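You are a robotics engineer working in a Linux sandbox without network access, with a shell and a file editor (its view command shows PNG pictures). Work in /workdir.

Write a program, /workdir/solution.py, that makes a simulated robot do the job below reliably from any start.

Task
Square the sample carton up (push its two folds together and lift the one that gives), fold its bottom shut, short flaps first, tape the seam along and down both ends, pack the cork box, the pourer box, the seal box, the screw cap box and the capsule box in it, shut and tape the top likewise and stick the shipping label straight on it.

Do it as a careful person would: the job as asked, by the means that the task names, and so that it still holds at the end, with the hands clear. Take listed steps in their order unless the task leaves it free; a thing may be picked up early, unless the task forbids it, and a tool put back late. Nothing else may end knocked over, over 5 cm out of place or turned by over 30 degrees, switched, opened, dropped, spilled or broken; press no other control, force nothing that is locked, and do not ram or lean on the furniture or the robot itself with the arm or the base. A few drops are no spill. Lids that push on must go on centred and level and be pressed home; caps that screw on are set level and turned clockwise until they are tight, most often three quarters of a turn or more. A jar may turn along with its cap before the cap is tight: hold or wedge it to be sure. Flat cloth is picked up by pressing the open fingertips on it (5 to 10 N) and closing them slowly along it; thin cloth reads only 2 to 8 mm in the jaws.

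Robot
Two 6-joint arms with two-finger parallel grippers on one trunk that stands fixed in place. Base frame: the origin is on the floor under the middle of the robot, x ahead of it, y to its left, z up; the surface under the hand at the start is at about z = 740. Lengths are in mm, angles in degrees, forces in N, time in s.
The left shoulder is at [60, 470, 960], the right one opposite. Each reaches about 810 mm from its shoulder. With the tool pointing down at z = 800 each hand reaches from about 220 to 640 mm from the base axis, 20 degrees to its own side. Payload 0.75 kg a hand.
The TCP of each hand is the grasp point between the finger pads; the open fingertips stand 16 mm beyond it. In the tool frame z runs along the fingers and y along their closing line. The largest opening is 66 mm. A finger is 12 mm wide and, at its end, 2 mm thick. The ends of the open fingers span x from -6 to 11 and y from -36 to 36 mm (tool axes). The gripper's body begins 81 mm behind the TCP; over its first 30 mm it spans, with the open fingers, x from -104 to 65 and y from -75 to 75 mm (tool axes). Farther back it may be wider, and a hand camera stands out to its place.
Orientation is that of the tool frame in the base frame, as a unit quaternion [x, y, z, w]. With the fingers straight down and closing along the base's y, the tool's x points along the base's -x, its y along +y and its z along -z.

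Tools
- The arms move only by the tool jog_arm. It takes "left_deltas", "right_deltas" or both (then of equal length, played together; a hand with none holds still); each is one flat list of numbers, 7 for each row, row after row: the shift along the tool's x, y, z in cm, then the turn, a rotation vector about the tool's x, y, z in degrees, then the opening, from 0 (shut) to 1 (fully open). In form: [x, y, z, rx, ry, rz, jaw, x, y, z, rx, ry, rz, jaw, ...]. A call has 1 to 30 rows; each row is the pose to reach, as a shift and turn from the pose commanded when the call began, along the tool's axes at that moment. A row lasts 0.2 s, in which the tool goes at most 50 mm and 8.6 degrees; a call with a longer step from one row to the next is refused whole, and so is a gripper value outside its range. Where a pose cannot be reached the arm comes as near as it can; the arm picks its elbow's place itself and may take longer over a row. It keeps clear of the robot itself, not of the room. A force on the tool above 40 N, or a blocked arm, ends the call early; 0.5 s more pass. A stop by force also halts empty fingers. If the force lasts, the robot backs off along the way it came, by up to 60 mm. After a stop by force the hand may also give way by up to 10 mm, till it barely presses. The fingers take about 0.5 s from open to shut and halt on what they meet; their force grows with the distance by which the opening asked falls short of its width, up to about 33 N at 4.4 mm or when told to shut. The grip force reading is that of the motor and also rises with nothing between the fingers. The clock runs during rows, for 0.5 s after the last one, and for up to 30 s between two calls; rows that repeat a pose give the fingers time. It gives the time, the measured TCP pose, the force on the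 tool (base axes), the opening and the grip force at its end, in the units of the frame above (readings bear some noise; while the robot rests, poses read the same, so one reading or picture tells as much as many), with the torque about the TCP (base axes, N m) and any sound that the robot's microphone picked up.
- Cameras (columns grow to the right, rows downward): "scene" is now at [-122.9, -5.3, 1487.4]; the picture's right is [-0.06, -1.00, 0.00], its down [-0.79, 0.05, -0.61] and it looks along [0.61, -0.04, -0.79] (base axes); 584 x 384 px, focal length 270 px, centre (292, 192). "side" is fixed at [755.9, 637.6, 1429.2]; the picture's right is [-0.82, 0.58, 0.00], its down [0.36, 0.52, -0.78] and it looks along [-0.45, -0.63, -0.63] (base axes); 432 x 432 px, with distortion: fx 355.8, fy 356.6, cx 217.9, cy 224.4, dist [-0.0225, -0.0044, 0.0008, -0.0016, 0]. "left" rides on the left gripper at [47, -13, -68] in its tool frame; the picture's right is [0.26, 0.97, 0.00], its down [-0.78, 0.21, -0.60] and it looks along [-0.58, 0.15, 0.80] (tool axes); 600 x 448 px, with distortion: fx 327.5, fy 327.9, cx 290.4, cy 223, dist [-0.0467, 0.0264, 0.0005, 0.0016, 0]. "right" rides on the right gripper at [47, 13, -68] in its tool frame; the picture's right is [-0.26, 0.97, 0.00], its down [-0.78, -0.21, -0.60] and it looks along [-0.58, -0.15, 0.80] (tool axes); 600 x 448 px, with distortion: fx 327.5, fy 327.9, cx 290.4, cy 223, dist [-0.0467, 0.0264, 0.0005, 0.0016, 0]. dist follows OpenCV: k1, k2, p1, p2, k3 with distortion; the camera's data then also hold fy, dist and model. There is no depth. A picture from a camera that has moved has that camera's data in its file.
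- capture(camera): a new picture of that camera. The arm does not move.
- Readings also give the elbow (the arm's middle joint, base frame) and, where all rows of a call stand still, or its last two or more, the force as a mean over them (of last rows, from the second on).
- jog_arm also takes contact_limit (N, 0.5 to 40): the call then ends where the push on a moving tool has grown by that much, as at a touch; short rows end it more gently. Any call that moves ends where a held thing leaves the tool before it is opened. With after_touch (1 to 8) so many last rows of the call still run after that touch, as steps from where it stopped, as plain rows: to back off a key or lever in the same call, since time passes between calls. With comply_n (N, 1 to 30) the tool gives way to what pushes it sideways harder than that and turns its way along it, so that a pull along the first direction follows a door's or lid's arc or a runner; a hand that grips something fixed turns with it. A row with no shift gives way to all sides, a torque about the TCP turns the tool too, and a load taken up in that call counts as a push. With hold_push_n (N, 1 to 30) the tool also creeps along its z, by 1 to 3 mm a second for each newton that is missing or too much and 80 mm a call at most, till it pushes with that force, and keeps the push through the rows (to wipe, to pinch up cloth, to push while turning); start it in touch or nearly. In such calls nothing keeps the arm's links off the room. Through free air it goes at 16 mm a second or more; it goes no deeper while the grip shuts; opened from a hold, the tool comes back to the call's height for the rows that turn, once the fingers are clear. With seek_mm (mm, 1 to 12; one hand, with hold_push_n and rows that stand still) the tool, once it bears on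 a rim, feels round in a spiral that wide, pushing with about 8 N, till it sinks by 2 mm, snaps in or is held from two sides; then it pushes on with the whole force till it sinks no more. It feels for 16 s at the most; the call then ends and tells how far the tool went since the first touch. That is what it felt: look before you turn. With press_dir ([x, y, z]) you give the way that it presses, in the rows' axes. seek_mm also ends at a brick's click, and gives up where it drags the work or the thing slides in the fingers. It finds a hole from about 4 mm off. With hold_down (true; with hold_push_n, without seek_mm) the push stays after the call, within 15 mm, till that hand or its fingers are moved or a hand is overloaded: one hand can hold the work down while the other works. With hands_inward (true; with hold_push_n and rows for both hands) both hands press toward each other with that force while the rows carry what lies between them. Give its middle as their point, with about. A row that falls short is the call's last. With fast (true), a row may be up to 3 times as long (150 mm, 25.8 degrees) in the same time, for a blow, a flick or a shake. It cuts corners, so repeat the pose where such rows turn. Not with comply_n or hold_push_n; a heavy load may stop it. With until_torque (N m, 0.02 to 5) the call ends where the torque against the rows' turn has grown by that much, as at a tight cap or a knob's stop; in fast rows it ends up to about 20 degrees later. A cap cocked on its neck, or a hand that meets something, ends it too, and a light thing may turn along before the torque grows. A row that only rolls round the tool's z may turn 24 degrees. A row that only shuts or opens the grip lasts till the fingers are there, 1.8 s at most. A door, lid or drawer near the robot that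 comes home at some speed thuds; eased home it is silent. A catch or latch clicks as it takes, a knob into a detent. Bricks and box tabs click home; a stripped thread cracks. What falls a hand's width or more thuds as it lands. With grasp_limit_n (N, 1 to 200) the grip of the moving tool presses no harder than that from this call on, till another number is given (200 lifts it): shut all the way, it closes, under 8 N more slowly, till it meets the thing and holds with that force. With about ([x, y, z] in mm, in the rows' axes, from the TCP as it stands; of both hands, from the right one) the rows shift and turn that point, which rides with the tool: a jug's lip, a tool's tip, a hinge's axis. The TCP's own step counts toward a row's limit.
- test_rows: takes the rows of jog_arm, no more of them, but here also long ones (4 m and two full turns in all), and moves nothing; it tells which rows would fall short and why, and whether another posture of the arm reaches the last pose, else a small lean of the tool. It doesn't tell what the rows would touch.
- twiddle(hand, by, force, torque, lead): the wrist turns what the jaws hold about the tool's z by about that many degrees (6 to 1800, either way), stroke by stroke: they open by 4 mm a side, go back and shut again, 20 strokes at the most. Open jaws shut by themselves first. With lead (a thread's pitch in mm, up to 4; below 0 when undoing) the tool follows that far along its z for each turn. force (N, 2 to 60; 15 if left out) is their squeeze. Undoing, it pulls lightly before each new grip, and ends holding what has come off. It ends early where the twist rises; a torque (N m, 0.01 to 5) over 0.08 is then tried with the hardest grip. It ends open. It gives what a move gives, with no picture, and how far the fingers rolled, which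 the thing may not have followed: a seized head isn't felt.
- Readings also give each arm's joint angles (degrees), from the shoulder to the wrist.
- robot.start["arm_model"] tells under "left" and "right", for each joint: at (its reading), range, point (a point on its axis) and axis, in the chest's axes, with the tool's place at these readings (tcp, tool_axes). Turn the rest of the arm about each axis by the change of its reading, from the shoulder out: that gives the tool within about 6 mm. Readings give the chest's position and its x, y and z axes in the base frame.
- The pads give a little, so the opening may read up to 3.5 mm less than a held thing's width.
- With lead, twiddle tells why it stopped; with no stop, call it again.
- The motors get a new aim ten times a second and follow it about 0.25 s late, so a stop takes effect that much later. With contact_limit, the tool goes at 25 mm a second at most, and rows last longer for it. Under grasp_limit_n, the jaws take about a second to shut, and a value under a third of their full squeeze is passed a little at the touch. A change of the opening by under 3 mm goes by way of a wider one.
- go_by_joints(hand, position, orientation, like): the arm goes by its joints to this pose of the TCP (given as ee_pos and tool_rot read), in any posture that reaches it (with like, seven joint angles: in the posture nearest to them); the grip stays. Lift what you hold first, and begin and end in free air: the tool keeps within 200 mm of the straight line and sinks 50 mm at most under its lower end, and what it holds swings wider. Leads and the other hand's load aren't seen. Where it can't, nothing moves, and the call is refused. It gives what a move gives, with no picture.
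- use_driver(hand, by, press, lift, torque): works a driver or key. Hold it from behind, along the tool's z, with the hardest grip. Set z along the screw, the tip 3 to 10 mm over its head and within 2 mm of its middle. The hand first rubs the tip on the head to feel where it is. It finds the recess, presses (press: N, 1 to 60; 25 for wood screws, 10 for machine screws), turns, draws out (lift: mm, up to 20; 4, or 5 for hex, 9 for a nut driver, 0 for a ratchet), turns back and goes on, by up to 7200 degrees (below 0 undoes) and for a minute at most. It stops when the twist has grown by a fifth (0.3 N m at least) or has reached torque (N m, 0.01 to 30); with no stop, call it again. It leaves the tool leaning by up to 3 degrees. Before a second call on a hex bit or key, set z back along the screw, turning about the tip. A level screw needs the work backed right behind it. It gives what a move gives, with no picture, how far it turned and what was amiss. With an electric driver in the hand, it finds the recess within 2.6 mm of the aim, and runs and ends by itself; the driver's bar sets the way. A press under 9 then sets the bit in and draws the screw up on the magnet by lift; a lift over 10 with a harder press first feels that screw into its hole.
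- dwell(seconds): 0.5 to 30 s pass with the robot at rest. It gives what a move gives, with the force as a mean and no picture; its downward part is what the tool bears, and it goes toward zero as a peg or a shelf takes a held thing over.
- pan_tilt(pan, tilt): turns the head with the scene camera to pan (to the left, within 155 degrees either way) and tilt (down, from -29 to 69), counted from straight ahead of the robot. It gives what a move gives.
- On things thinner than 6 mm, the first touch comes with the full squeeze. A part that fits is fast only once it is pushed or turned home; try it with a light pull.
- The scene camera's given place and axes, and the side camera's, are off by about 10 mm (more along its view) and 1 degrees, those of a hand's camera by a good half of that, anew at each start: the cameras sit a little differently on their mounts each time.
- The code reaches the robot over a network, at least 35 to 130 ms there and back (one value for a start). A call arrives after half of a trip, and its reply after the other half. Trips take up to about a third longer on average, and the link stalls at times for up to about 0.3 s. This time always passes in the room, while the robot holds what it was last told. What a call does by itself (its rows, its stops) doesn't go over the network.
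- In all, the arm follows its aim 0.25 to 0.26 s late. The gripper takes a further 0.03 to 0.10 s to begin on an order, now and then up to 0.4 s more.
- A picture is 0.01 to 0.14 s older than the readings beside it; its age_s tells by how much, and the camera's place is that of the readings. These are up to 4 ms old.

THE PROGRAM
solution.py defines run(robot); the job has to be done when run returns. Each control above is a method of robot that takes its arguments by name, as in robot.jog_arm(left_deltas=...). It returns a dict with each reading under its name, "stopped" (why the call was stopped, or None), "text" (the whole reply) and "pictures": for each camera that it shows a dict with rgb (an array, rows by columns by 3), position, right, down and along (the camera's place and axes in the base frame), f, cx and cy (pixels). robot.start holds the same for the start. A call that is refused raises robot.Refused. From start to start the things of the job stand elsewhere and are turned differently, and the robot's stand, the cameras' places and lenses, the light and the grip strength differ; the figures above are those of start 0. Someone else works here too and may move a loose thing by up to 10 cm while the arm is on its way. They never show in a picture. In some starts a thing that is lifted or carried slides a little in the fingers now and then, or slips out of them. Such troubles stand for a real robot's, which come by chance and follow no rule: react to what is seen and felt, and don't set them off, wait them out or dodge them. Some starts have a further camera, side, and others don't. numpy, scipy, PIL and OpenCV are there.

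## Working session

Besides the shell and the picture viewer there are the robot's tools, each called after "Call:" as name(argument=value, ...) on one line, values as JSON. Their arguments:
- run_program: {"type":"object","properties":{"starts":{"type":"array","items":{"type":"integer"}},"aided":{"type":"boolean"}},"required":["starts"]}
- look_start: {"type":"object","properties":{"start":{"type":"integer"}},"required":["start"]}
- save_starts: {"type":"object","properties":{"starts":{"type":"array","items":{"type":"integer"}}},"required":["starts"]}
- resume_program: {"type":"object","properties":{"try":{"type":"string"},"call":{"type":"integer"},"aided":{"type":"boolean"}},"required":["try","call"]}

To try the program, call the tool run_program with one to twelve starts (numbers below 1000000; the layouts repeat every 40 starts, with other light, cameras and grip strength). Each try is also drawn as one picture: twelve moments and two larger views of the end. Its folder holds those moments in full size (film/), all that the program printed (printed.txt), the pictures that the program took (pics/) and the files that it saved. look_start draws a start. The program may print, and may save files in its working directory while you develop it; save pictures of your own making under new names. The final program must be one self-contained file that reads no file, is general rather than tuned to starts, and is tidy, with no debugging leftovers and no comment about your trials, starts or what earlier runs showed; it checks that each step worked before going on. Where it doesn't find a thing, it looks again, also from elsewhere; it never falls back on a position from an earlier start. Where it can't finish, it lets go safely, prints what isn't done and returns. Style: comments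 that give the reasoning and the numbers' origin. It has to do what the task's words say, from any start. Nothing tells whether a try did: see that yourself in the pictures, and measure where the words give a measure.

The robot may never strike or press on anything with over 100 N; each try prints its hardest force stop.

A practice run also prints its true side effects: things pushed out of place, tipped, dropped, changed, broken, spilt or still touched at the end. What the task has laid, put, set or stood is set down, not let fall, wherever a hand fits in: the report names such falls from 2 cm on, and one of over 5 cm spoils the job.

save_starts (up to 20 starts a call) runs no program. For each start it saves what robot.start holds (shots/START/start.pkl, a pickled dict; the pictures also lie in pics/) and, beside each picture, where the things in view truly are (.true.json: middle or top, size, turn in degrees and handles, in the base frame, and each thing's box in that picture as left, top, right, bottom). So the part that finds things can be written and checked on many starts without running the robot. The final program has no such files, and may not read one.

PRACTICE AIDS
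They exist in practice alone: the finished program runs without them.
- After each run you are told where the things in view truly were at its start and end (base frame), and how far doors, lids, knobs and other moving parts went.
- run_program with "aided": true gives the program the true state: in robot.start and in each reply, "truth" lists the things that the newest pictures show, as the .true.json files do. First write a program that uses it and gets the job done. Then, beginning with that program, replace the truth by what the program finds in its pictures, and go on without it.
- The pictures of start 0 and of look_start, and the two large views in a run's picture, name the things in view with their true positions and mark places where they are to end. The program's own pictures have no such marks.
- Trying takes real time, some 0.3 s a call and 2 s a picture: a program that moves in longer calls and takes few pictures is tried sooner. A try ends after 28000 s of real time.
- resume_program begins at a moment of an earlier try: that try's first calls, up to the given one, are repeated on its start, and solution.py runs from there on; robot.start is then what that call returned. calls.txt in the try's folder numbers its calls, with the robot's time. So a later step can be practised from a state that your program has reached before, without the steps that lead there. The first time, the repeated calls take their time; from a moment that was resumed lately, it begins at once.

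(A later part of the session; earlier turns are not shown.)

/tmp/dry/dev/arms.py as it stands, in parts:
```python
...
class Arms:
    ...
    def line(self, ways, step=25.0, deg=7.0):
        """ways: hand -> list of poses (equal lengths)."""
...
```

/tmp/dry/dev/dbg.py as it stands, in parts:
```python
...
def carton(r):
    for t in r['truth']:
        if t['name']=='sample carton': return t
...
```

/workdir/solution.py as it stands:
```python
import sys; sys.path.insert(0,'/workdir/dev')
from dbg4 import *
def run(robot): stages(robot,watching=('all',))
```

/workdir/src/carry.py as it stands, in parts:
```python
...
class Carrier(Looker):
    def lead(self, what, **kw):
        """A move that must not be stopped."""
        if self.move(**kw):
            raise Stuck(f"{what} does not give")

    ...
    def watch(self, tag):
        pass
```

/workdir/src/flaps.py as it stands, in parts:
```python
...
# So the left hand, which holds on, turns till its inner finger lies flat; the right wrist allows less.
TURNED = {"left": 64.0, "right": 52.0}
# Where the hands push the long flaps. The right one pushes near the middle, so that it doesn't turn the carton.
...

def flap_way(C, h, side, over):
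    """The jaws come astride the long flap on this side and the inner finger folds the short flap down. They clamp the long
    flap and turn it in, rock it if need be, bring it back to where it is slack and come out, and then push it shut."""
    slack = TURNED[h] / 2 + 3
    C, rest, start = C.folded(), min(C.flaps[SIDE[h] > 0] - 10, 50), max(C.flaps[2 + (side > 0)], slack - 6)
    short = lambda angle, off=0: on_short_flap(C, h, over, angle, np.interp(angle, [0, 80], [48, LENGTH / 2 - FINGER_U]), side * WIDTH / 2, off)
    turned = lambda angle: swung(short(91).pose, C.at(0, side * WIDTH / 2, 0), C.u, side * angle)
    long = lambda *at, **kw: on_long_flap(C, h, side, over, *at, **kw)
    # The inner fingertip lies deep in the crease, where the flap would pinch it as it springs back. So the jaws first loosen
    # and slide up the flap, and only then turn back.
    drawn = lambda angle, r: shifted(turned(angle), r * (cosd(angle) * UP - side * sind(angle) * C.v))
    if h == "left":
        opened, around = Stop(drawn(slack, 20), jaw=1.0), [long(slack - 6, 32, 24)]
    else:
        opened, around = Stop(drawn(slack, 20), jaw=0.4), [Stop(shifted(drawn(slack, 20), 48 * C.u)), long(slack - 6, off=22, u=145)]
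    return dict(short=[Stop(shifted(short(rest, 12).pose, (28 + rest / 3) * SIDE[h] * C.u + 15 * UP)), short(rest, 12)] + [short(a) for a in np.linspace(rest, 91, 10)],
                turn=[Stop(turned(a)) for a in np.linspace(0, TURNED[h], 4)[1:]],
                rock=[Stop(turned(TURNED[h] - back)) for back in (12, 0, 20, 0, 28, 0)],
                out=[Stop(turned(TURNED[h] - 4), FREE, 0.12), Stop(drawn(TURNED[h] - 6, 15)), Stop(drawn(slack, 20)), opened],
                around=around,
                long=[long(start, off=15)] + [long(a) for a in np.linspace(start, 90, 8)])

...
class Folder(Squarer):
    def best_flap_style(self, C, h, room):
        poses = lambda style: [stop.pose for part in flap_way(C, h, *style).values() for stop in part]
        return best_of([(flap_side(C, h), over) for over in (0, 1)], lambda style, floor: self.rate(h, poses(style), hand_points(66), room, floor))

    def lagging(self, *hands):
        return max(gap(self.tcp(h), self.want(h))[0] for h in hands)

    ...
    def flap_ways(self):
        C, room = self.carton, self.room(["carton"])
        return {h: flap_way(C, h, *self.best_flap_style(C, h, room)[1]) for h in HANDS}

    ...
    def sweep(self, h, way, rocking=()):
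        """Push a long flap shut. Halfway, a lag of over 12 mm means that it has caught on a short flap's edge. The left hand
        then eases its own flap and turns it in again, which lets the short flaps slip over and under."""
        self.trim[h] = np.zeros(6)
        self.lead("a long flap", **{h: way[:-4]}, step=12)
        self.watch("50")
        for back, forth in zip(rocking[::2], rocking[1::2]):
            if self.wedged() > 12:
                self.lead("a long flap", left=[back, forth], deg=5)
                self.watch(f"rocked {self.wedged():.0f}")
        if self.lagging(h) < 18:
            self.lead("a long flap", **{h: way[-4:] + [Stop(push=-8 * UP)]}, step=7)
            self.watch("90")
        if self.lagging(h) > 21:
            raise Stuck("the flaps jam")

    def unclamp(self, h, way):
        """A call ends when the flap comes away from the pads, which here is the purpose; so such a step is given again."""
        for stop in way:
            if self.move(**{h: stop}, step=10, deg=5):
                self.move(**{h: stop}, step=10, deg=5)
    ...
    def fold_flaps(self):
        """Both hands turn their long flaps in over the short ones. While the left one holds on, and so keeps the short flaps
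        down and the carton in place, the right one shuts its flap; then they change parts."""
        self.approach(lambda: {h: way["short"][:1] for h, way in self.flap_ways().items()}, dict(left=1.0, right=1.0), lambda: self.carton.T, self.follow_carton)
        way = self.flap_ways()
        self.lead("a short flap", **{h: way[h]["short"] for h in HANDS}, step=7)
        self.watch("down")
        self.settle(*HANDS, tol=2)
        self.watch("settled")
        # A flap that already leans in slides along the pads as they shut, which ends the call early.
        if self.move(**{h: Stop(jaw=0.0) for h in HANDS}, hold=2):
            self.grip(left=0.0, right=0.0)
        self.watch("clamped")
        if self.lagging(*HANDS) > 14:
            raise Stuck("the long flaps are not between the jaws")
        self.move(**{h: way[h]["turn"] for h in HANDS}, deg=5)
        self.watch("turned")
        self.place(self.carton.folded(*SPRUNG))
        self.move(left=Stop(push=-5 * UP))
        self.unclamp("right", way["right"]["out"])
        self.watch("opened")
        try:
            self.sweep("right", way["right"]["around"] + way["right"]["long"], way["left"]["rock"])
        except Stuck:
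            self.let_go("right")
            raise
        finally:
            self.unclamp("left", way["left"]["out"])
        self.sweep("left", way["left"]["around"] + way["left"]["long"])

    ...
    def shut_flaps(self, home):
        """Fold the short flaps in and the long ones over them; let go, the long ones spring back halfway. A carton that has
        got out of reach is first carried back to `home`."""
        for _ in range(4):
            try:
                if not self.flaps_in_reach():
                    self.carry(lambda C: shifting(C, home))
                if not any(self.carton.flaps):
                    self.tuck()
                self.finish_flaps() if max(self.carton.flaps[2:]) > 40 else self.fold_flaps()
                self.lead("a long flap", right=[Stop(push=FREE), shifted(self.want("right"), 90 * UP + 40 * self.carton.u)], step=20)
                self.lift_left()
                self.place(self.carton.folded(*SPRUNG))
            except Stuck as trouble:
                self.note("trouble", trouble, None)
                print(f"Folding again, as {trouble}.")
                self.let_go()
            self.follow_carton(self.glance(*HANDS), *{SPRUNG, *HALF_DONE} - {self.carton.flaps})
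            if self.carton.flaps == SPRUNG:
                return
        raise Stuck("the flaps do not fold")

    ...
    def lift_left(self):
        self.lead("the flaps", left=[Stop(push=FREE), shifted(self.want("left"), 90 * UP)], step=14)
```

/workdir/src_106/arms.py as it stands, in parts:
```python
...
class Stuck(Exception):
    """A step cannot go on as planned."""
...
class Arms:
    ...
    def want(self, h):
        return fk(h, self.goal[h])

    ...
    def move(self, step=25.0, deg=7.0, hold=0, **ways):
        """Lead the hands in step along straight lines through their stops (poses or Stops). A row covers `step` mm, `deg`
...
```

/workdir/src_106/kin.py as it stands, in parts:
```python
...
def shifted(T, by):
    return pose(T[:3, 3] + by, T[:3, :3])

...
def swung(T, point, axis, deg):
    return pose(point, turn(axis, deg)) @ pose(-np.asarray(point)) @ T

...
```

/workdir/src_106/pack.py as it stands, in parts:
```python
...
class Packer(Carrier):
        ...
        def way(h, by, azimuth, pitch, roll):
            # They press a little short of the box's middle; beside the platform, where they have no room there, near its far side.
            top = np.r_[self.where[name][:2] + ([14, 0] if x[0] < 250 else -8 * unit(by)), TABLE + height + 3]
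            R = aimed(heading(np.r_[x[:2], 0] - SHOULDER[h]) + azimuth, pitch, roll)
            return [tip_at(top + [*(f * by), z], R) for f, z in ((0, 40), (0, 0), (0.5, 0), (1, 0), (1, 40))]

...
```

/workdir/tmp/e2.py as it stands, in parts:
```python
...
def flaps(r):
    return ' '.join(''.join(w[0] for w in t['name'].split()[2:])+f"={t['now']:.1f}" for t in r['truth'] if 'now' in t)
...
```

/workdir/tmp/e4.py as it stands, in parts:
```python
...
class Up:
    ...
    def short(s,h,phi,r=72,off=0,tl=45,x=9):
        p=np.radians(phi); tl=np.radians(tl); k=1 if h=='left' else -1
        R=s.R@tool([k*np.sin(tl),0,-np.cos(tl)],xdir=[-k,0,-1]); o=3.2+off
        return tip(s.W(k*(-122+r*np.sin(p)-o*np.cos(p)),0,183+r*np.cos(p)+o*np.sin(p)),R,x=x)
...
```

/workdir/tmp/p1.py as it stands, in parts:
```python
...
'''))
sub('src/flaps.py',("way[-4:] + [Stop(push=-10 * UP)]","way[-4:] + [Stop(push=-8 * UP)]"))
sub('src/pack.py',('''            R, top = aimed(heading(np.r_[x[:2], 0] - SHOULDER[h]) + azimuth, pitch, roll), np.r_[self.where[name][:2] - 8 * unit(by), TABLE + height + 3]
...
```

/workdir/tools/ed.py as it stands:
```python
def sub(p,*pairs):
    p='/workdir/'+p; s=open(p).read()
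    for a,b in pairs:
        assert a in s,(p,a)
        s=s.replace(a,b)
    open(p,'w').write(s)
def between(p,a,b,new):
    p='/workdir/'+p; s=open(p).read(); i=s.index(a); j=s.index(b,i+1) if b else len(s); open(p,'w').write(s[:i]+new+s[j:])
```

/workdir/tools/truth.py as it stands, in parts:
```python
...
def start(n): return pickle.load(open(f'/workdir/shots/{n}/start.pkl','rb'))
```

```bash
cd /workdir && python - <<'E'
import sys; sys.path.insert(0,'tools')
from ed import sub
sub('src/flaps.py',
('TURNED = {"left": 64.0, "right": 52.0}','TURNED = {"left": 61.0, "right": 52.0}\n# How far each hand pushes its short flap down. The flap comes up by some 8 degrees as the jaws shut, and more at the right.\nDOWN = {"left": 91.0, "right": 95.0}'),
('def flap_way(C, h, side, over):','def flap_way(C, h, side, over, deeper=0):'),
('    slack = TURNED[h] / 2 + 3\n','    slack, down = TURNED[h] / 2 + 3, DOWN[h] + deeper\n'),
('swung(short(91).pose,','swung(short(down).pose,'),
('np.linspace(rest, 91, 10)','np.linspace(rest, down, 10)'),
("""    # The inner fingertip lies deep in the crease, where the flap would pinch it as it springs back. So the jaws first loosen
    # and slide up the flap, and only then turn back.
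""","""    # Turned back while clamped, the flap would drag the carton along. So the jaws first loosen and slide up the flap.
"""),
('flap_way(C, h, *self.best_flap_style(C, h, room)[1]) for h in HANDS}','flap_way(C, h, *self.best_flap_style(C, h, room)[1], self.deeper[h]) for h in HANDS}'),
("""        if self.lagging(h) < 18:
            self.lead("a long flap", **{h: way[-4:] + [Stop(push=-8 * UP)]}, step=7)
            self.watch("90")
        if self.lagging(h) > 21:
            raise Stuck("the flaps jam")
""","""        if self.lagging(h) > 21:
            raise Stuck("the flaps jam")
        self.lead("a long flap", **{h: way[-4:] + [Stop(push=-8 * UP)]}, step=7)
        self.watch("90")
        if self.lagging(h) > 21:
            raise Stuck("the flaps jam")
"""),
("""        self.move(**{h: way[h]["turn"] for h in HANDS}, deg=5)
        self.watch("turned")
""","""        stopped = self.move(**{h: way[h]["turn"] for h in HANDS}, deg=5)
        self.watch("turned")
        if stopped and "held thing" not in stopped:
            self.deeper["left" if "left hand" in stopped else "right"] += 6
            self.move(**{h: [Stop(way[h]["short"][-1].pose, FREE, 0.2), Stop(jaw=1.0)] for h in HANDS}, deg=5)
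            raise Stuck("a long flap locks on a short one")
"""),
("""        got out of reach is first carried back to `home`.\"\"\"
""","""        got out of reach is first carried back to `home`. A hand whose long flap has locked goes deeper the next time.\"\"\"
        self.deeper = dict(left=0, right=0)
"""),
("""                self.lead("a long flap", right=[Stop(push=FREE), shifted(self.want("right"), 90 * UP + 40 * self.carton.u)], step=20)
                self.lift_left()
""","""                self.lift_left()
                self.lead("a long flap", right=[Stop(push=FREE), shifted(self.want("right"), 90 * UP + 40 * self.carton.u)], step=20)
"""))
E
grep -n "lift_left" src/*.py; cat src/square.py
```

```text
src/flaps.py:191:                self.lift_left()
src/flaps.py:209:    def lift_left(self):
src/job.py:178:                afterwards.callback(self.lift_left)
from pack import *

# ---- Squaring the flat carton up ----

# A crease keeps only about half of the bend it was given, so the tube is opened past square, to 130 of the 135 degrees it
# can take. To leave the fingers room in the folds it rolls onto its lower inner fold for that. (short walls' angle, roll)
OPENING = [(2, 0), (9, 0), (20, 0), (32, 0), (47, 0), (62, 0), (70, 5), (80, 11), (90, 17), (100, 23), (115, 32), (130, 42),
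           (115, 32), (100, 22), (86, 12), (72, 4), (62, 0)]
# Where along the fold the finger goes, and whether its camera is below or above.
FOLD_STYLES = [(v, over) for v in (-10, -35) for over in (0, 1)]
# The hardest push on the folds; friction on the table bears part of it for the left finger.
FOLD_PUSH = {"left": 16, "right": 20}
# How far up its short wall each hand presses the lying tube square; the right one higher, as it has to hold the lean back.
SQUEEZE_AT = {"left": 122.0, "right": 138.0}
RAISE_STYLES = {h: [(tilt, roll, pitch, last) for pitch in pitches for tilt in (25, 10, 38, 0) for last in (30, 18, 42) for roll in (180, 0)]
                for h, pitches in (("left", (0,)), ("right", (0, 15, 30)))}

def folds(angle, roll):
    """The two outer folds in the flat carton's frame. The left one stays on the table; the right one is the one that gives."""
    R = ry(np.radians(roll))
    return {"left": [120, 0, HINGE] + R @ [-240, 0, 0], "right": [120, 0, HINGE] + R @ [170 * cosd(angle), 0, 170 * sind(angle)]}

def at_fold(F, h, style, angle=2, roll=0, out=0, up=0):
    """The shut fingers' leading edge in the notch between the two cards of this hand's fold; the hand leans away from it."""
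    v, over = style
    if h == "left":
        R = ry(-np.radians(max(21, angle - roll - 32))) @ aimed(0, 90, 180 * over)
        edge = dict(x=9 if R[0, 0] > 0 else -1.5)
    else:
        R = ry(np.radians(30)) @ aimed(90, 90, 180 * over)
        edge = dict(x=4, y=-2 * np.sign(R[0, 1]))
    return F @ tip_at(folds(angle, roll)[h] + [SIDE[h] * out, v, up], R, **edge)

def fold_way(F, h, style):
    return [at_fold(F, h, style, out=12, up=45), at_fold(F, h, style, out=10)] + [at_fold(F, h, style, *step) for step in OPENING]

def lying_middle(F):
    return F @ pose([0, 0, HINGE + 85], rx(np.pi / 2))

def squeezing(F, h, tilt, roll, pitch, angle, out):
    """The clasp on the lying carton, whose short walls stand at this angle: the left hand's lower tip and the right hand's
    tips follow their walls."""
    r = SQUEEZE_AT[h] - 33 * (h == "left")
    T = clasp(h, lying_middle(F), tilt, roll, out)
    T = swung(T, T[:3, 3] + 16 * T[:3, 2], F[:3, 1], -SIDE[h] * pitch)
    return shifted(T, F[:3, :3] @ [r * cosd(angle), 0, r * (sind(angle) - 1) + SQUEEZE_AT[h] - 85])

def rising(F, C):
    """The middle of the carton on its way from lying at F to standing as C; its corners swing 162 mm from that."""
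    a, b, yaw = lying_middle(F), middle(C), heading(F[:3, 0])
    frames = [a]
    for f, z in zip(np.linspace(0, 1, 11), (150, 168, 174, 176, 176, 176, 174, 170, 166, 160, 152)):
        g = np.clip(1.4 * f - 0.4, 0, 1)
        frames.append(pose([*(a[:2, 3] + g * (b[:2, 3] - a[:2, 3])), TABLE + z], yawed(yaw + g * (C.yaw - yaw)) @ rx(np.pi / 2 * (1 - f))))
    return frames + [b]

def raise_way(F, C, h, style, angle=55):
    """Close in on the leaning tube with a growing push till it is square, turn it up, set it down and let go."""
    tilt, roll, pitch, last = style
    steps = [(angle - 8, 24, 0), (angle - 3, 8, 0)] + list(zip(np.linspace(angle, 90, 5), (0, 0, 0, 0, -1), (0.5, 1.5, 2.5, 4, SQUEEZE)))
    way, frames = [Stop(squeezing(F, h, tilt, roll, pitch, a, out), -SIDE[h] * force * F[:3, 0]) for a, out, force in steps], rising(F, C)
    for M, t in zip(frames[1:], np.linspace(tilt, last, len(frames) - 1)):
        way.append(Stop(M @ inv(frames[0]) @ squeezing(F, h, t, roll, pitch, 90, -1), -SIDE[h] * SQUEEZE * M[:3, 0]))
    return way + [Stop(shifted(way[-1].pose, out * SIDE[h] * C.u), FREE) for out in (3, 31)]

def drag_way(h, start, end, style):
    """The shut fingertips pressed on top of the flat carton, near either fold, while it goes from one place to the other."""
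    inward, v, azimuth, pitch, roll = style
    point = [-95 + inward, v, 8.5 + inward / 30] if h == "left" else [190 - inward, v, 13.5]
    places = [apply(on_table(x), point) for x in np.linspace(start, end, 5)]
    way = [tip_at(p, aimed(heading(p - SHOULDER[h]) + azimuth, pitch, roll)) for p in places]
    return [shifted(way[0], 45 * UP), *way, shifted(way[-1], 45 * UP)]

# On a wall if it can be, else on a near flap (v = -100). A flatter hand would come too close to the card with its cameras.
DRAG_STYLES = [(inward, v, azimuth, pitch, roll) for inward in (0, 55, 110) for pitch in (65, 50, 80) for v in (0, -35, 35, -100)
               for azimuth in (0, -25, 25) for roll in (180, 0)]
DRAG_PUSH = 5.0

class Squarer(Packer):
    def best_fold(self, F, h, room):
        """An arm that lags behind its command by some 60 mm counts as blocked, so it must not be too soft for the push."""
        def rate(style, floor):
            value, T = self.rate(h, fold_way(F, h, style), hand_points(0, 20), room, floor), at_fold(F, h, style)
            pushing = lambda q: fk(h, q + give(h, q, -SIDE[h] * FOLD_PUSH[h] * F[:3, 0], FINGERTIP))
            return least(value, max(floor, -40), [lambda: 57 - gap(T, pushing(ik(h, T)))[0]])

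        return best_of(FOLD_STYLES, rate)

    def best_raise(self, F, h, room, angle=52):
        return best_of(RAISE_STYLES[h], lambda style, floor: self.rate(h, poses_of(raise_way(F, self.folding, h, style, angle)), hand_points(66 * CLASP[h]), room, floor))

    def rate_flat(self, x, floor):
        """The reserve for squaring the carton at this place, and for getting it there."""
        F, now, room = on_table(x), self.where["flat carton"], self.room(["flat carton", *BOXES])
        fixtures = Blocks([block for name in ("gun", "label", "leaflet") for block in self.things[name]])
        apart = [fixtures.distance(skin(bulk("flat carton", y), 30)) for y in np.linspace(now, x, 5)]
        value = min(apart[-1] - 12, self.inside_table(apply(F, corners((-120, 290), (-50, 50), (0,)))) - 10, 99 if min(apart) > min(apart[0] - 2, 8) else -50)
        tube = skin([(pose([0, 0, 0]), [LENGTH, WIDTH + 4, LONG_WALL + 2 * FLAP])], 40)
        checks = [lambda: min(fixtures.distance(apply(M, tube)) for M in rising(F, self.folding)) - 10]
        checks += [lambda h=h, best=best: best(F, h, room)[0] for best in (self.best_fold, self.best_raise) for h in ("right", "left")]
        return least(value, floor, checks)

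    def flat_place(self):
        """The place nearest to where it lies at which the carton can be squared, and the reserve there."""
        now = self.where["flat carton"]
        places = [np.array(x, float) for x in product(range(340, 470, 20), range(-220, -40, 20), range(-100, -69, 10))]
        value, x = best_of([now] + sorted(places, key=lambda x: travel(x, now) + 3 * abs(x[2] - now[2])), self.rate_flat, 10)
        self.note("square the carton", x, value)
        if value < -2:
            raise Stuck("there is no way to square the carton")
        return x, value

    def follow_flat(self, views):
        return self.follow("flat carton", "right", views)

    def flat_frame(self):
        return on_table(self.where["flat carton"])

    def drag(self, end):
        """Two points of touch fix both its place and its turn. The table holds each back with about 0.55 of its push."""
        def best_way(h):
            room, ways = self.room(["flat carton"]), lambda style: drag_way(h, self.where["flat carton"], end, style)
            supported = lambda way: self.inside_table(np.array([apply(T, FINGERTIP) for T in way]))
            rate = lambda style, floor: least(supported(ways(style)), floor, [lambda: self.rate(h, ways(style), hand_points(0, 20), room, floor)])
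            return ways(self.choose("drag the carton", DRAG_STYLES, rate))

        def stops(way):
            move, down = way[-2][:3, 3] - way[1][:3, 3], -DRAG_PUSH * UP
            pull = 0.55 * DRAG_PUSH * move / max(np.linalg.norm(move), 10)
            return [way[1], Stop(push=down), Stop(push=down + pull), *way[2:-1], Stop(push=down), Stop(push=FREE), way[-1]]

        ways = self.approach(lambda: {h: best_way(h) for h in HANDS}, dict(left=0.0, right=0.0), self.flat_frame, self.follow_flat)
        self.lead("the flat carton", **{h: stops(ways[h]) for h in HANDS}, step=10, deg=4)
        self.put("flat carton", end)
        self.follow_flat(self.glance(*HANDS))

    def tips(self, style):
        """Where the two leading edges are, by the readings."""
        return {h: (self.tcp(h) @ inv(at_fold(np.eye(4), h, style[h])) @ [*folds(2, 0)[h] + [0, style[h][0], 0], 1])[:3] for h in HANDS}

    def crack_open(self, height):
        """Push the folds together and lift the right one, with the right finger's edge at this height over the table. Returns
        the carton's frame and the hands' styles and height errors, or None if it stays flat."""
        style = {}

        def plan():
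            for h in HANDS:
                style[h] = self.best_fold(self.flat_frame(), h, self.room(["flat carton"]))[1]
            return {h: fold_way(self.flat_frame(), h, style[h])[:1] for h in HANDS}

        self.approach(plan, dict(left=0.0, right=0.0), self.flat_frame, self.follow_flat)
        F = self.flat_frame()
        way = lambda h, *step, **kw: at_fold(F, h, style[h], *step, **kw)
        # The notches are only 2 mm high, finer than the calibration, so both hands first touch the table. With the trailing
        # edge on it, the leading one is 3.8 mm (left) or 2 mm (right) above it: that tells the true heights.
        self.lead("the way to the folds", **{h: way(h, out=12, up=6 - 7.5 * (h == "right")) for h in HANDS}, step=12)
        self.move(**{h: Stop(way(h, out=12, up=-2.5 - 7.5 * (h == "right")), -2 * UP) for h in HANDS}, step=2.5, hold=1)
        error = {h: min(tip[2] - TABLE - (3.8 if h == "left" else 2.0), 3) for h, tip in self.tips(style).items()}
        up = {"left": error["left"] + 0.3, "right": error["right"] + height - 9.6}
        self.lead("the table", **{h: Stop(way(h, out=11, up=up[h]), FREE) for h in HANDS}, step=6)
        self.lead("the folds", **{h: way(h, out=1 if h == "left" else 4, up=up[h]) for h in HANDS}, step=4)
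        self.settle(*HANDS, tol=0.45)
        self.note("heights", (error, {h: apply(inv(F), tip).round(1) for h, tip in self.tips(style).items()}))

        def squeeze(h, force, angle):
            # The left finger is the stop. It stays pressed on the table lest it climb, but within the arm's limit of force.
            return Stop(way(h, angle, up=up[h]), -force * F[:3, 0] if h == "right" else min(force, FOLD_PUSH[h]) * F[:3, 0] - (5 + 0.1 * force) * UP)

        # The flat carton is 410 mm wide: much less between the fingers means that one has slipped off its fold.
        span = lambda: np.linalg.norm(np.subtract(*self.tips(style).values()))
        tell = lambda what: self.note(what, {h: apply(inv(F), tip).round(1) for h, tip in self.tips(style).items()}, span())
        self.lead("the table", left=squeeze("left", 0, 2))
        for force in (3, 8, 14, FOLD_PUSH["right"]):
            self.lead("the folds", **{h: squeeze(h, force, 2) for h in HANDS}, step=3)
            tell(f"force {force}")
            flat = span()
            if flat < 401:
                break
        else:
            self.watch("squeezed")
            self.lead("the folds", **{h: [squeeze(h, force, 9), squeeze(h, 14, 20)] for h in HANDS}, step=5)
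            tell("lifted")
            self.watch("lifted")
            # Opened by 20 degrees, the folds are 6 mm nearer each other; a carton that only tilts keeps its width.
            if 3.5 < flat - span() < 20:
                return F, style, up
            self.lead("the folds", **{h: squeeze(h, 10, 2) for h in HANDS}, step=10)
        self.lead("the folds", **{h: [Stop(way(h, up=up[h]), FREE), way(h, out=12), way(h, out=12, up=45)] for h in HANDS}, step=10)

    def open_up(self, height):
        """Open the tube and bend its folds on to 130 degrees, so that they stay about half open by themselves."""
        opened = self.crack_open(height)
        if not opened:
            return
        F, style, up = opened
        self.gape = 55.0
        stops = {h: [] for h in HANDS}
        for h, (angle, roll) in product(HANDS, OPENING[3:]):
            ends = folds(angle, roll)
            # The wider it is open, the less push along the diagonal the creases need.
            force = np.interp(angle, [32, 62], [7, 3]) * SIDE[h] * F[:3, :3] @ unit(ends["left"] - ends["right"])
            stops[h].append(Stop(at_fold(F, h, style[h], angle, roll, out=3, up=up[h]), force))
        for part in (slice(0, 3), slice(3, 6), slice(6, 9), slice(9, 13), slice(13, None)):
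            self.lead("the carton", **{h: stops[h][part] for h in HANDS}, step=12, deg=4)
            self.watch("rolling")
        self.lead("the carton", **{h: [Stop(shifted(self.want(h), 18 * SIDE[h] * F[:3, 0]), FREE), shifted(self.want(h), F[:3, :3] @ [45 * SIDE[h], 0, 45])] for h in HANDS}, step=12)
        self.follow_lying(self.glance(*HANDS))

    def follow_lying(self, views):
        """Find the lying tube's place and how far it stands open (`gape`)."""
        old = self.where["flat carton"]
        fit = self.fit_carton(views, lambda x: lying_blocks(x[0]), [[*old, self.gape + off] for off in (0, -10, 10, -20, 3 - self.gape)], [12])
        if fit.support < 0.5:
            raise Stuck("the carton is not lying as it should")
        self.where["flat carton"], self.gape = fit.x[:3], fit.x[3]
        self.things["flat carton"] = [(self.flat_frame() @ T, size) for T, size in lying_blocks(self.gape)]
        return travel(old, fit.x)

    def stand_up(self):
        """Squeeze the tube square between both hands and turn it bottom up."""
        def plan():
            F, room = self.flat_frame(), self.room(["flat carton"])
            return {h: raise_way(F, self.folding, h, self.best_raise(F, h, room, self.gape)[1], self.gape) for h in HANDS}

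        ways = self.approach(plan, CLASP, self.flat_frame, self.follow_lying)
        for part, step in ((slice(0, 7), 8), (slice(7, 12), 16), (slice(12, -3), 16), (slice(-3, -2), 8), (slice(-2, None), 10)):
            self.lead("the carton", **{h: ways[h][part] for h in HANDS}, step=step, deg=5)
            self.watch("raising")
        lying = self.things.pop("flat carton")
        self.place(self.folding)
        try:
            self.follow_carton(self.glance(*HANDS))
        except Stuck:
            self.carton, self.things["flat carton"] = None, lying
            del self.things["carton"]
            raise
        del self.where["flat carton"]
```

```bash
cd /workdir && cat tools/build.py; python -c "import black" ; python -c "import yapf"; python -c "import autopep8"; python tools/build.py tmp/f.py; wc tmp/f.py; awk '{l=length($0); if(l>120)a++; if(l>130)b++; if(l>140)c++; if(l>160)d++} END{print a,b,c,d}' tmp/f.py; cat src/head.txt
```

```text
"""build.py [out]: src/*.py -> one file, without the dev hooks (statements that call self.watch/note/keep/report or end in '# dev')"""
import ast,re,sys
ORDER='kin arms body plan sight shapes look carry pack square flaps handle label job'.split()
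HOOKS={'watch','note','keep','report','tell'}
def hook(n):
    if isinstance(n,ast.FunctionDef): return n.name in HOOKS
    if isinstance(n,ast.Assign): return getattr(n.targets[0],'id','') in HOOKS
    if isinstance(n,ast.Expr) and isinstance(n.value,ast.Call):
        f=n.value.func
        return getattr(f,'attr',getattr(f,'id','')) in HOOKS
    return False
imports,parts,head=set(),[],open('/workdir/src/head.txt').read()
for name in ORDER:
    s=open(f'/workdir/src/{name}.py').read(); lines=s.split('\n'); drop=set()
    for n in ast.walk(ast.parse(s)):
        if isinstance(n,(ast.Import,ast.ImportFrom)):
            if getattr(n,'module','') not in ORDER: imports.add(lines[n.lineno-1])
        elif not (isinstance(n,ast.stmt) and (hook(n) or lines[n.lineno-1].endswith('# dev'))): continue
        drop|=set(range(n.lineno-1,n.end_lineno))
    parts.append(re.sub(r'\n{3,}','\n\n','\n'.join(l for i,l in enumerate(lines) if i not in drop)).strip('\n'))
third=lambda l:any(w in l for w in ('numpy','scipy','cv2'))
key=lambda l:(l.startswith('from'),l)
text=head+'\n'.join(sorted((l for l in imports if not third(l)),key=key))+'\n\n'+'\n'.join(sorted(filter(third,imports),key=key))+'\n\n'+'\n\n'.join(parts)+'\n'
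# two blank lines round top-level definitions
lines=text.split('\n'); gaps=set()
for n in ast.parse(text).body:
    if isinstance(n,(ast.FunctionDef,ast.ClassDef)):
        a=n.lineno-1
        while lines[a-1].startswith('#'): a-=1
        gaps|={a-1,n.end_lineno}
gaps|={i-1 for i,l in enumerate(lines) if l.startswith('# ----')}
text='\n'.join(l+'\n'*(i in gaps and not l and i<len(lines)-1) for i,l in enumerate(lines))
compile(text,'solution.py','exec')
open(sys.argv[1] if len(sys.argv)>1 else '/workdir/solution.py','w').write(text); print(len(text.split('\n')),'lines')
2624 lines
  2623  19547 143774 tmp/f.py
278 110 60 17
"""Squares a flat carton, shuts and tapes its bottom, packs five boxes in it, shuts and tapes its top and labels it.

The arms are soft and their readings are some degrees off, so the program first calibrates them and the cameras on the flat
carton's outline, and then sends each pose with the sag and the wanted push added in. Every way is checked beforehand against
the joints' ranges and a model of the things on the table. Each thing is looked at again just before it is touched, and each
step is checked afterwards, by the jaws' opening, by how far the hands lag, or in pictures. A step that fails raises Stuck;
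the hands then let go, the program looks how things lie and begins that step again.

Lengths are in mm, forces in N and angles in degrees, but joint angles (q) are in radians. Poses are 4 x 4 matrices in the
base frame. A place on the table is (x, y, yaw). The sizes of the things were measured on them; those of the robot are from
its description unless a comment says otherwise.
"""Traceback (most recent call last):
  File "<string>", line 1, in <module>
    import black
ModuleNotFoundError: No module named 'black'
Traceback (most recent call last):
  File "<string>", line 1, in <module>
    import yapf
ModuleNotFoundError: No module named 'yapf'
Traceback (most recent call last):
  File "<string>", line 1, in <module>
    import autopep8
ModuleNotFoundError: No module named 'autopep8'
```

```bash
cd /workdir && cat > tools/wrap.py <<'E'
"""wrap(text): break long lines inside brackets, refill long comments and docstrings; the AST stays the same"""
import ast,io,re,textwrap,tokenize
LIMIT=125
def tokens(text): return list(tokenize.generate_tokens(io.StringIO(text).readline))
def refill(text):
    lines=text.split('\n'); out=[]; i=0
    while i<len(lines):
        m=re.match(r'(\s*)# (?!----)',lines[i])
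        if not m: out.append(lines[i]); i+=1; continue
        j=i
        while j<len(lines) and lines[j].startswith(m.group(0)): j+=1
        block=lines[i:j]
        if max(map(len,block))>LIMIT: block=textwrap.wrap(' '.join(l[len(m.group(0)):] for l in block),LIMIT,initial_indent=m.group(0),subsequent_indent=m.group(0),break_on_hyphens=False)
        out+=block; i=j
    text='\n'.join(out); lines=text.split('\n')
    docs=[n.body[0] for n in ast.walk(ast.parse(text)) if isinstance(n,(ast.Module,ast.FunctionDef,ast.ClassDef)) and ast.get_docstring(n)]
    for d in sorted(docs,key=lambda d:-d.lineno):
        block=lines[d.lineno-1:d.end_lineno]
        if max(map(len,block))<=LIMIT: continue
        ind=' '*d.col_offset; tail=block[-1].strip()=='"""'
        paras='\n'.join(l.strip() for l in block[:len(block)-tail]).split('\n\n')
        new=[]
        for p in paras: new+=textwrap.wrap(p.replace('\n',' '),LIMIT,initial_indent=ind,subsequent_indent=ind,break_on_hyphens=False)+['']
        lines[d.lineno-1:d.end_lineno]=new[:-1]+[ind+'"""']*tail
    return '\n'.join(lines)
def candidates(text,row):
    """(cost, column of the break, indent) for this line"""
    stack=[]; out=[]; prev=None; depth_f=0; lam=[]; line=text.split('\n')[row-1]; base=len(line)-len(line.lstrip()); stmt=0
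    for t in tokens(text):
        if t.start[0]>row: break
        if t.type==getattr(tokenize,'FSTRING_START',-1): depth_f+=1
        inside=depth_f>(t.type==getattr(tokenize,'FSTRING_START',-1))
        if t.type==getattr(tokenize,'FSTRING_END',-1): depth_f-=1
        if inside: prev=t; continue
        if prev is None or prev.type in (tokenize.NEWLINE,tokenize.INDENT,tokenize.DEDENT) or (prev.type==tokenize.NL and not stack): stmt=t.start[1]
        if t.start[0]==row and stack and prev.end[0]==row and t.type not in (tokenize.NL,tokenize.COMMENT) and t.string not in ')]}':
            spaced=t.start[1]>prev.end[1]
            kind=0 if t.string=='for' else 1 if prev.string==',' and not stack[-1][1] else 2 if t.string in ('if','else','or','and') else 5 if spaced and t.string in '+-' and prev.string not in (',','=',':') and prev.type!=tokenize.OP or spaced and t.string in '+-' and prev.string in ')]' else None
            if prev.string in '([{' and prev.type==tokenize.OP: out.append((len(stack)*6+22,t.start[1],stmt+4 if len(stack)==1 else max(base,stmt)+4))
            elif kind is not None: out.append((len(stack)*6+kind*2,t.start[1],stack[-1][0]))
        if t.type==tokenize.OP and t.string in '([{': stack.append([t.end[1],False])
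        elif t.type==tokenize.OP and t.string in ')]}': stack.pop()
        elif stack and t.string in ('for','lambda'): stack[-1][1]=True
        elif stack and t.string in ('in',':'): stack[-1][1]=False
        prev=t
    return out
def wrap(text):
    before=text; text=refill(text); same=ast.dump(ast.parse(text)); skip=set()
    while True:
        lines=text.split('\n'); row=next((i+1 for i,l in enumerate(lines) if len(l)>LIMIT and l not in skip),None)
        if not row: break
        l=lines[row-1]; a=row
        while a>1 and (lines[a-1][:1] in (' ','') ): a-=1
        opts=[(cost+(12+(ind+len(l)-col-LIMIT)/4 if ind+len(l)-col>LIMIT else 0)+max(0,ind-70)/3+abs(LIMIT-15-col)/25,col,ind) for cost,col,ind in candidates('\n'.join(lines[a-1:]),row-a+1) if col<=LIMIT+1 and ind<col-6]
        if not opts: skip.add(l); continue
        _,col,ind=min(opts)
        lines[row-1:row]=[l[:col].rstrip(),' '*ind+l[col:]]; text='\n'.join(lines)
    assert ast.dump(ast.parse(text))==same
    for l in skip: print('long:',l.strip()[:150])
    return text
E
python - <<'E'
import sys; sys.path.insert(0,'tools')
from ed import sub
sub('tools/build.py',("compile(text,'solution.py','exec')","sys.path.insert(0,'/workdir/tools'); from wrap import wrap\ntext=wrap(text)\ncompile(text,'solution.py','exec')"))
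E
cp tmp/f.py tmp/f0.py; time python tools/build.py tmp/f.py; diff tmp/f0.py tmp/f.py | grep '^>' | cut -c3- | grep -v '^ *#' | sed -n 1,400p | awk 'NR%1==0' | head -150
```

```text
2789 lines
    """The six joints from the seven readings, of which the third is always 0; the left arm counts three of them the other
    way."""
    return np.array([q0, q1, q2, np.arctan2(M[1, 0], -M[2, 0]), np.arccos(np.clip(M[0, 0], -1, 1)),
                     np.arctan2(M[0, 1], M[0, 2])])
        """The pose to send so that the arm comes to rest at q with this push. Friction grows by 0.42 of the load on a
        joint."""
        return fk(h, q - self.offset[h] + self.trim[h] + borne + give(h, q, push,
                                                                      self.point[h]) + way * (RUB + 0.42 * np.abs(borne)))
        """paths: hand -> true joint angles, row by row; jaws and pushes: hand -> one value, or one for each row. The last
        row is repeated `hold` times. Returns why the robot stopped early, or None."""
        lists = {h: (paths.get(h) or [self.goal[h]], np.atleast_1d(jaws.get(h, self.jaw[h])),
                     np.atleast_2d(pushes.get(h, self.push[h]))) for h in hands}
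                rows[h].append(new[h]._replace(goal=last[h].goal + f * (new[h].goal - last[h].goal),
                                               sent=blend(last[h].sent, new[h].sent, f)))
                deltas[h + "_deltas"] = [float(x) for D, jaw in steps
                                         for x in (*D[:3, 3] / 10, *Rot.from_matrix(D[:3, :3]).as_rotvec(degrees=True), jaw)]
            rows = max(max(*np.divide(gap(now[h].pose, to[h].pose), (step, deg)),
                           np.linalg.norm(to[h].push - now[h].push) / 3,
         (pose([-190, 0, 1200]), [120, 120, 800]), (pose([30, 470, 875]), [190, 130, 90]),
         (pose([30, -470, 875]), [190, 130, 90])]
        p, a = (((-LENGTH / 2, 0, -3.5), -90 - self.skew), ((LENGTH / 2, 0, -3.5), 90 - self.skew), (-across, 0),
                (across, 180))[k]
        """The point `off` the outer face of flap k, r from its crease, when it is folded in by that angle; `along` is its v
        or u."""
        return apply(self.hinge(k) @ pose([0, 0, 0], rx(np.radians(-angle))),
                     [along * (-1, 1, 1, -1)[k], -CARD / 2 - off, r])
    """The first of the options (best liked first) with enough reserve, or else the one with the most; returns the reserve
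    and the option. A reserve is the least that is left of any limit, in mm or degrees; rate(option, floor) may give up at
    the floor."""
        """The reserve in joint travel and reach along these poses. Within 215 mm of the shoulder the arm folds onto
        itself."""
        return min(cdist(mine, its).min() - 4, cdist(mine, b).min() - LINK_RADIUS, cdist(a, its).min() - LINK_RADIUS,
                   cdist(a, b).min() - 2 * LINK_RADIUS)
        """The reserve along these poses, counting 3 mm for the errors of sight and tracking. other: the other arm's
        posture."""
        """Postures through which the arm gets to the goal, or None. A swinging arm cuts corners, so it keeps 22 mm from
        things; near either end, as much as it has there and `slope` more for each mm. It tries the straight way, then ways
        that first back off and rise, then ones through the rest posture."""
        for a, b in sorted(((a, b) for a in outs for b in ins),
                           key=lambda ab: np.abs(np.diff([start, *ab, goal], axis=0)).max(1).sum()):
TINTS = (("table", 0, 0), ("table", -0.03, 0.07), ("white", 0.1, -0.14), ("white", 0.16, -0.2), ("card", 0.35, -0.49),
         ("card", 0.3, -0.4),
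         ("tape", 0.55, -0.75), ("tape", 0.55, -1.0), ("red", 0.8, -0.2), ("red", 1.15, -0.25), ("yellow", 0.13, -0.8),
         ("yellow", 0.28, -1.1),
        self.focus, self.centre = np.array([picture["f"],
                                            picture.get("fy", picture["f"])]), np.array([picture["cx"], picture["cy"]])
        px = self.pixels(np.stack(np.meshgrid(np.arange(270, 620, 6.0), np.arange(-750, 360, 6.0), TABLE),
                                  -1).reshape(-1, 3))
        """Places along the parts' joint outline, 3.5 pixels or mm apart, as weights on their stacked corners; with the
        outward normal in the picture and the part's number for each."""
        rings = [a + cv2.convexHull(flat[a:b].astype(np.float32), returnPoints=False)[:, 0]
                 for a, b in zip(first, first[1:])]
        ends = own[:, at] & own[:, at - 1] & own[:, at - 2] & ~own[:, at + 1] & other[:, at + 2] & other[
            :, at + 3] & (kind[:, at + 4] > 0)
        rgb = np.stack([map_coordinates(self.rgb[..., c], (line[..., 1], line[..., 0]), order=1, mode="nearest")
                        for c in range(3)], -1)
        level = np.einsum("ijk,ik->ij", rgb - rgb[:, -2:].mean(1, keepdims=True),
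                          step) / ((step ** 2).sum(1, keepdims=True) + 1e-6)
            return np.concatenate([((view.project(W @ V, T) - px) * normals).sum(1)
                                   for view, T, (W, normals, px, _) in zip(views, poses, found)])
        worth = np.array([1.0 if kind in colours else 0 if kind == "hidden" else -1.0 if kind == "table" else -0.25
                          for kind in KINDS], np.float32)
    for p, q, height in ((A, B, LONG_WALL), (B, B + side, SHORT_WALL), (B + side, A + side, LONG_WALL),
                         (A + side, A, SHORT_WALL)):
BOXES = {"cork": (90, 50, 38), "pourer": (100, 48, 40), "seal": (70, 45, 34), "screw cap": (92, 50, 36),
         "capsule": (85, 42, 40)}
BOX_COLOURS = {"cork": ("red",), "pourer": ("blue",), "seal": ("green",), "screw cap": ("yellow",),
               "capsule": ("white", "grey")}
    "leaflet": Thing([Part(("white", "grey", *CARDBOARD), np.array([[x, y, z] for x, z in ((0, 0), (32, 60), (35, 66))
                                                                    for y in (-210, 210)]), loose=(4, 5))],
                     ((520, 820), (-470, -80)), np.arange(-32, 33, 4),
                     ground(((-40, -8), (-210, 210)), ((-20, 60), (225, 260)), ((-20, 60), (-260, -225)))),
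                   [Part(("dark", "grey"), corners(xs, ys, (70, 75)))
                    for xs, ys in (((62, 84), (-55, 55)), ((-30, 80), (43, 58)), ((-30, 80), (-58, -43)))]),
    "gun": Thing([Part(("red", "yellow", *CARDBOARD), drum(-103, 61, 53.5, 5, 54)),
                  Part(("red",), corners((-295, -163), (23, 45), (15, 43)))],
    "gun handle": Thing([Part(("red",), corners((-20, 112), (-12, 12), (11, 38)))], ((170, 750), (-900, -50)),
                        np.arange(0, 360, 6),
    **{name: Thing([Part(BOX_COLOURS[name], cuboid(size) + [0, 0, size[2] / 2])], ((150, 760), (-330, 500)),
                   np.arange(0, 180, 10),
                   ground(((-size[0], size[0]), (-size[0], size[0]))) * (name == "capsule"))
       for name, size in BOXES.items()}}
                clusters += [apply(T, ball(PALM, 12)), ball(joints[2:4], 62), ball(joints[1:3], 62),
                             ball([joints[0] - 110 * UP], 110)]
        """Postures, drawn at random, from which the hand's camera sees the target while the arm stays `gap_` from all
        things."""
        for azimuth, pitch, distance, roll in rng.uniform([-75, 28, distances[0], -180], [75, 88, distances[1], 180],
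                                                          (4000, 4)):
        self.call("pan_tilt", pan=float(heading(eye)),
                  tilt=float(min(68, np.degrees(np.arctan2(-eye[2], np.hypot(*eye[:2]))))))
        """Fit the arms' and cameras' errors so that all views agree on the flat carton's outline; returns whether they
        do."""
            return shifted(fk(view.camera, view.joints + np.radians(e[:6])),
                           [*e[6:8], 0]) @ self.mount[view.camera] @ nudge(e[8:])
                     np.array([60, 60, 10, 10, 10, 20, 1, 1, 1] + 2 * arm), (70, 35, 14, 5, 2.5),
                     lambda x: [camera(*pair, x) for pair in zip(views, given)])
        alike = {"capsule": ("label", "leaflet"), "label": ("leaflet", "capsule"), "gun": ("leaflet",),
                 "gun handle": ("leaflet", "cork")}.get(name, ())
        in_sight = lambda view: np.mean(view.kinds_at(apply(on_table(old),
                                                            np.vstack([part.corners for part in thing.parts]))) > 0) > 0.4
            fit = max([f for f in (fit, find(views, thing.parts, area, thing.yaws, around=thing.around)) if f],
                      key=lambda f: f.support, default=None)
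        """Fit a carton made of blocks(x[3:]) at the place x[:3], from each guess in turn; failing these, up to 140 mm
        around."""
        shape, first, best = lambda x: moved(on_table(x),
                                             cardboard(blocks(x[3:]))), np.array(guesses[0], float), Fit(None, -1)
            for place in candidates(views, cardboard(blocks(first[3:])), first[:2, None] + [-140, 140],
                                    first[2] + np.arange(-45, 46, 5), 2):
            best = max(best, refine(views, shape, x, np.array([15, 15, 10, *leeway]), (25, 10, 5, 2.5)),
                       key=lambda fit: fit.support)
        return self.fit_carton(views, lambda x: [(shifted(T, -TABLE * UP), size)
                                                 for T, size in Carton(0, 0, 0, C.rim, x[1:], x[0]).blocks()],
            target = known[:2] if k < 2 and known is not None else rng.uniform(
                [max(x0, 280), max(y0, -100 if h == "left" else -700)], [min(x1, 560), min(y1, 380)])
        blue = (kinds == KINDS.index("table")).sum(0) > np.isin(kinds,
                                                                [KINDS.index(kind) for kind in ("dark", "grey")]).sum(0)
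        _, patches, stats, _ = cv2.connectedComponentsWithStats(cv2.morphologyEx(blue.astype(np.uint8),
                                                                                 cv2.MORPH_OPEN, np.ones((3, 3))))
    return Carry([a] + [shifted(blend(a, b, f), 12 * UP) for f in share] + [b],
                 C.skew * np.r_[1, np.maximum(1 - 2 * share, 0), 0],
    return Carry(frames, np.zeros(21),
                 [(a, m, -b) for b in (38, 44, 30) for a in (25, 40, 10) for m in (0, -15, 15, -30, 30)], -12, to)
    return [Stop(clasp(h, frames[i], t[i], roll, out, carry.high, carry.skews[i]), -SIDE[h] * force * frames[i][:3, 0])
            for i, out, force in steps]
            ways = ([shifted(backed(T, f * back), f * up * UP) for f in (0.5, 1)]
                    for back, up in ((70, 25), (45, 50), (0, 70), (40, 0), (0, 30), (0, 0)))
                return {h: [w._replace(pose=D @ w.pose) if isinstance(w, Stop) else D @ w for w in way]
                        for h, way in ways.items()}
            return {h: carry_way(h, carry, *self.choose("carry the carton",
                                                        *self.carry_options(h, self.carton, carry, room))) for h in HANDS}
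    return [Grip(end, tilt, lean, slack) for lean in leans for slack in ((17, 10) if lean == 0 else (20,))
            for tilt in tilts for end in (0, 1)]
    """The TCP in the box's frame: across its width, 5 mm under its top, which leaves the most of the fingers' length
    free."""
    edge = C.T @ pose([slot.u, slot.v, FLOOR + (BOXES[slot.under][2] if slot.under else 0) - C.rim],
                      rx(np.radians(slot.side * roll)))
        """The reserve, the hand's tilt and its way into the box's slot. The walls are taken thick, so no point slips through
        them."""
        return best_of(options, lambda grip, floor: self.rate(h, pick_way(name, x, grip),
                                                              hand_points(66 * jaw_for(name, grip.slack)), room, floor),
                       enough)
        self.held[h], self.load[h] = skin([(inv(grip_on_box(name, chosen[0].tilt)), BOXES[name])],
                                          30), (BOX_WEIGHT, np.zeros(3))
        """The hand has to hold the box at about the tilt that its slot needs; where it cannot, the box is first set
        aside."""
        if self.carton and self.carton.rim == UPRIGHT and self.in_carton(name, self.peek("left", self.carton.at(0, 0, 0),
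                                                                                         faces=[0.55 * UP])):
            checks = [lambda: self.rate(h, way(*option), hand_points(0, 20), room, floor), pressing,
                      lambda: reserves(tuple(by))]
        options = [(h, far * yawed(a)[:2, 0], azimuth, pitch, roll) for far in (50, 90) for a in range(0, 360, 30)
real	0m2.957s
user	0m2.904s
sys	0m0.044s
```

```bash
cd /workdir && sed -i 's/^LIMIT=125/LIMIT=130/' tools/wrap.py && python tools/build.py && cp solution.py final_107.py && cp -r src src_107
```

```text
2736 lines
```

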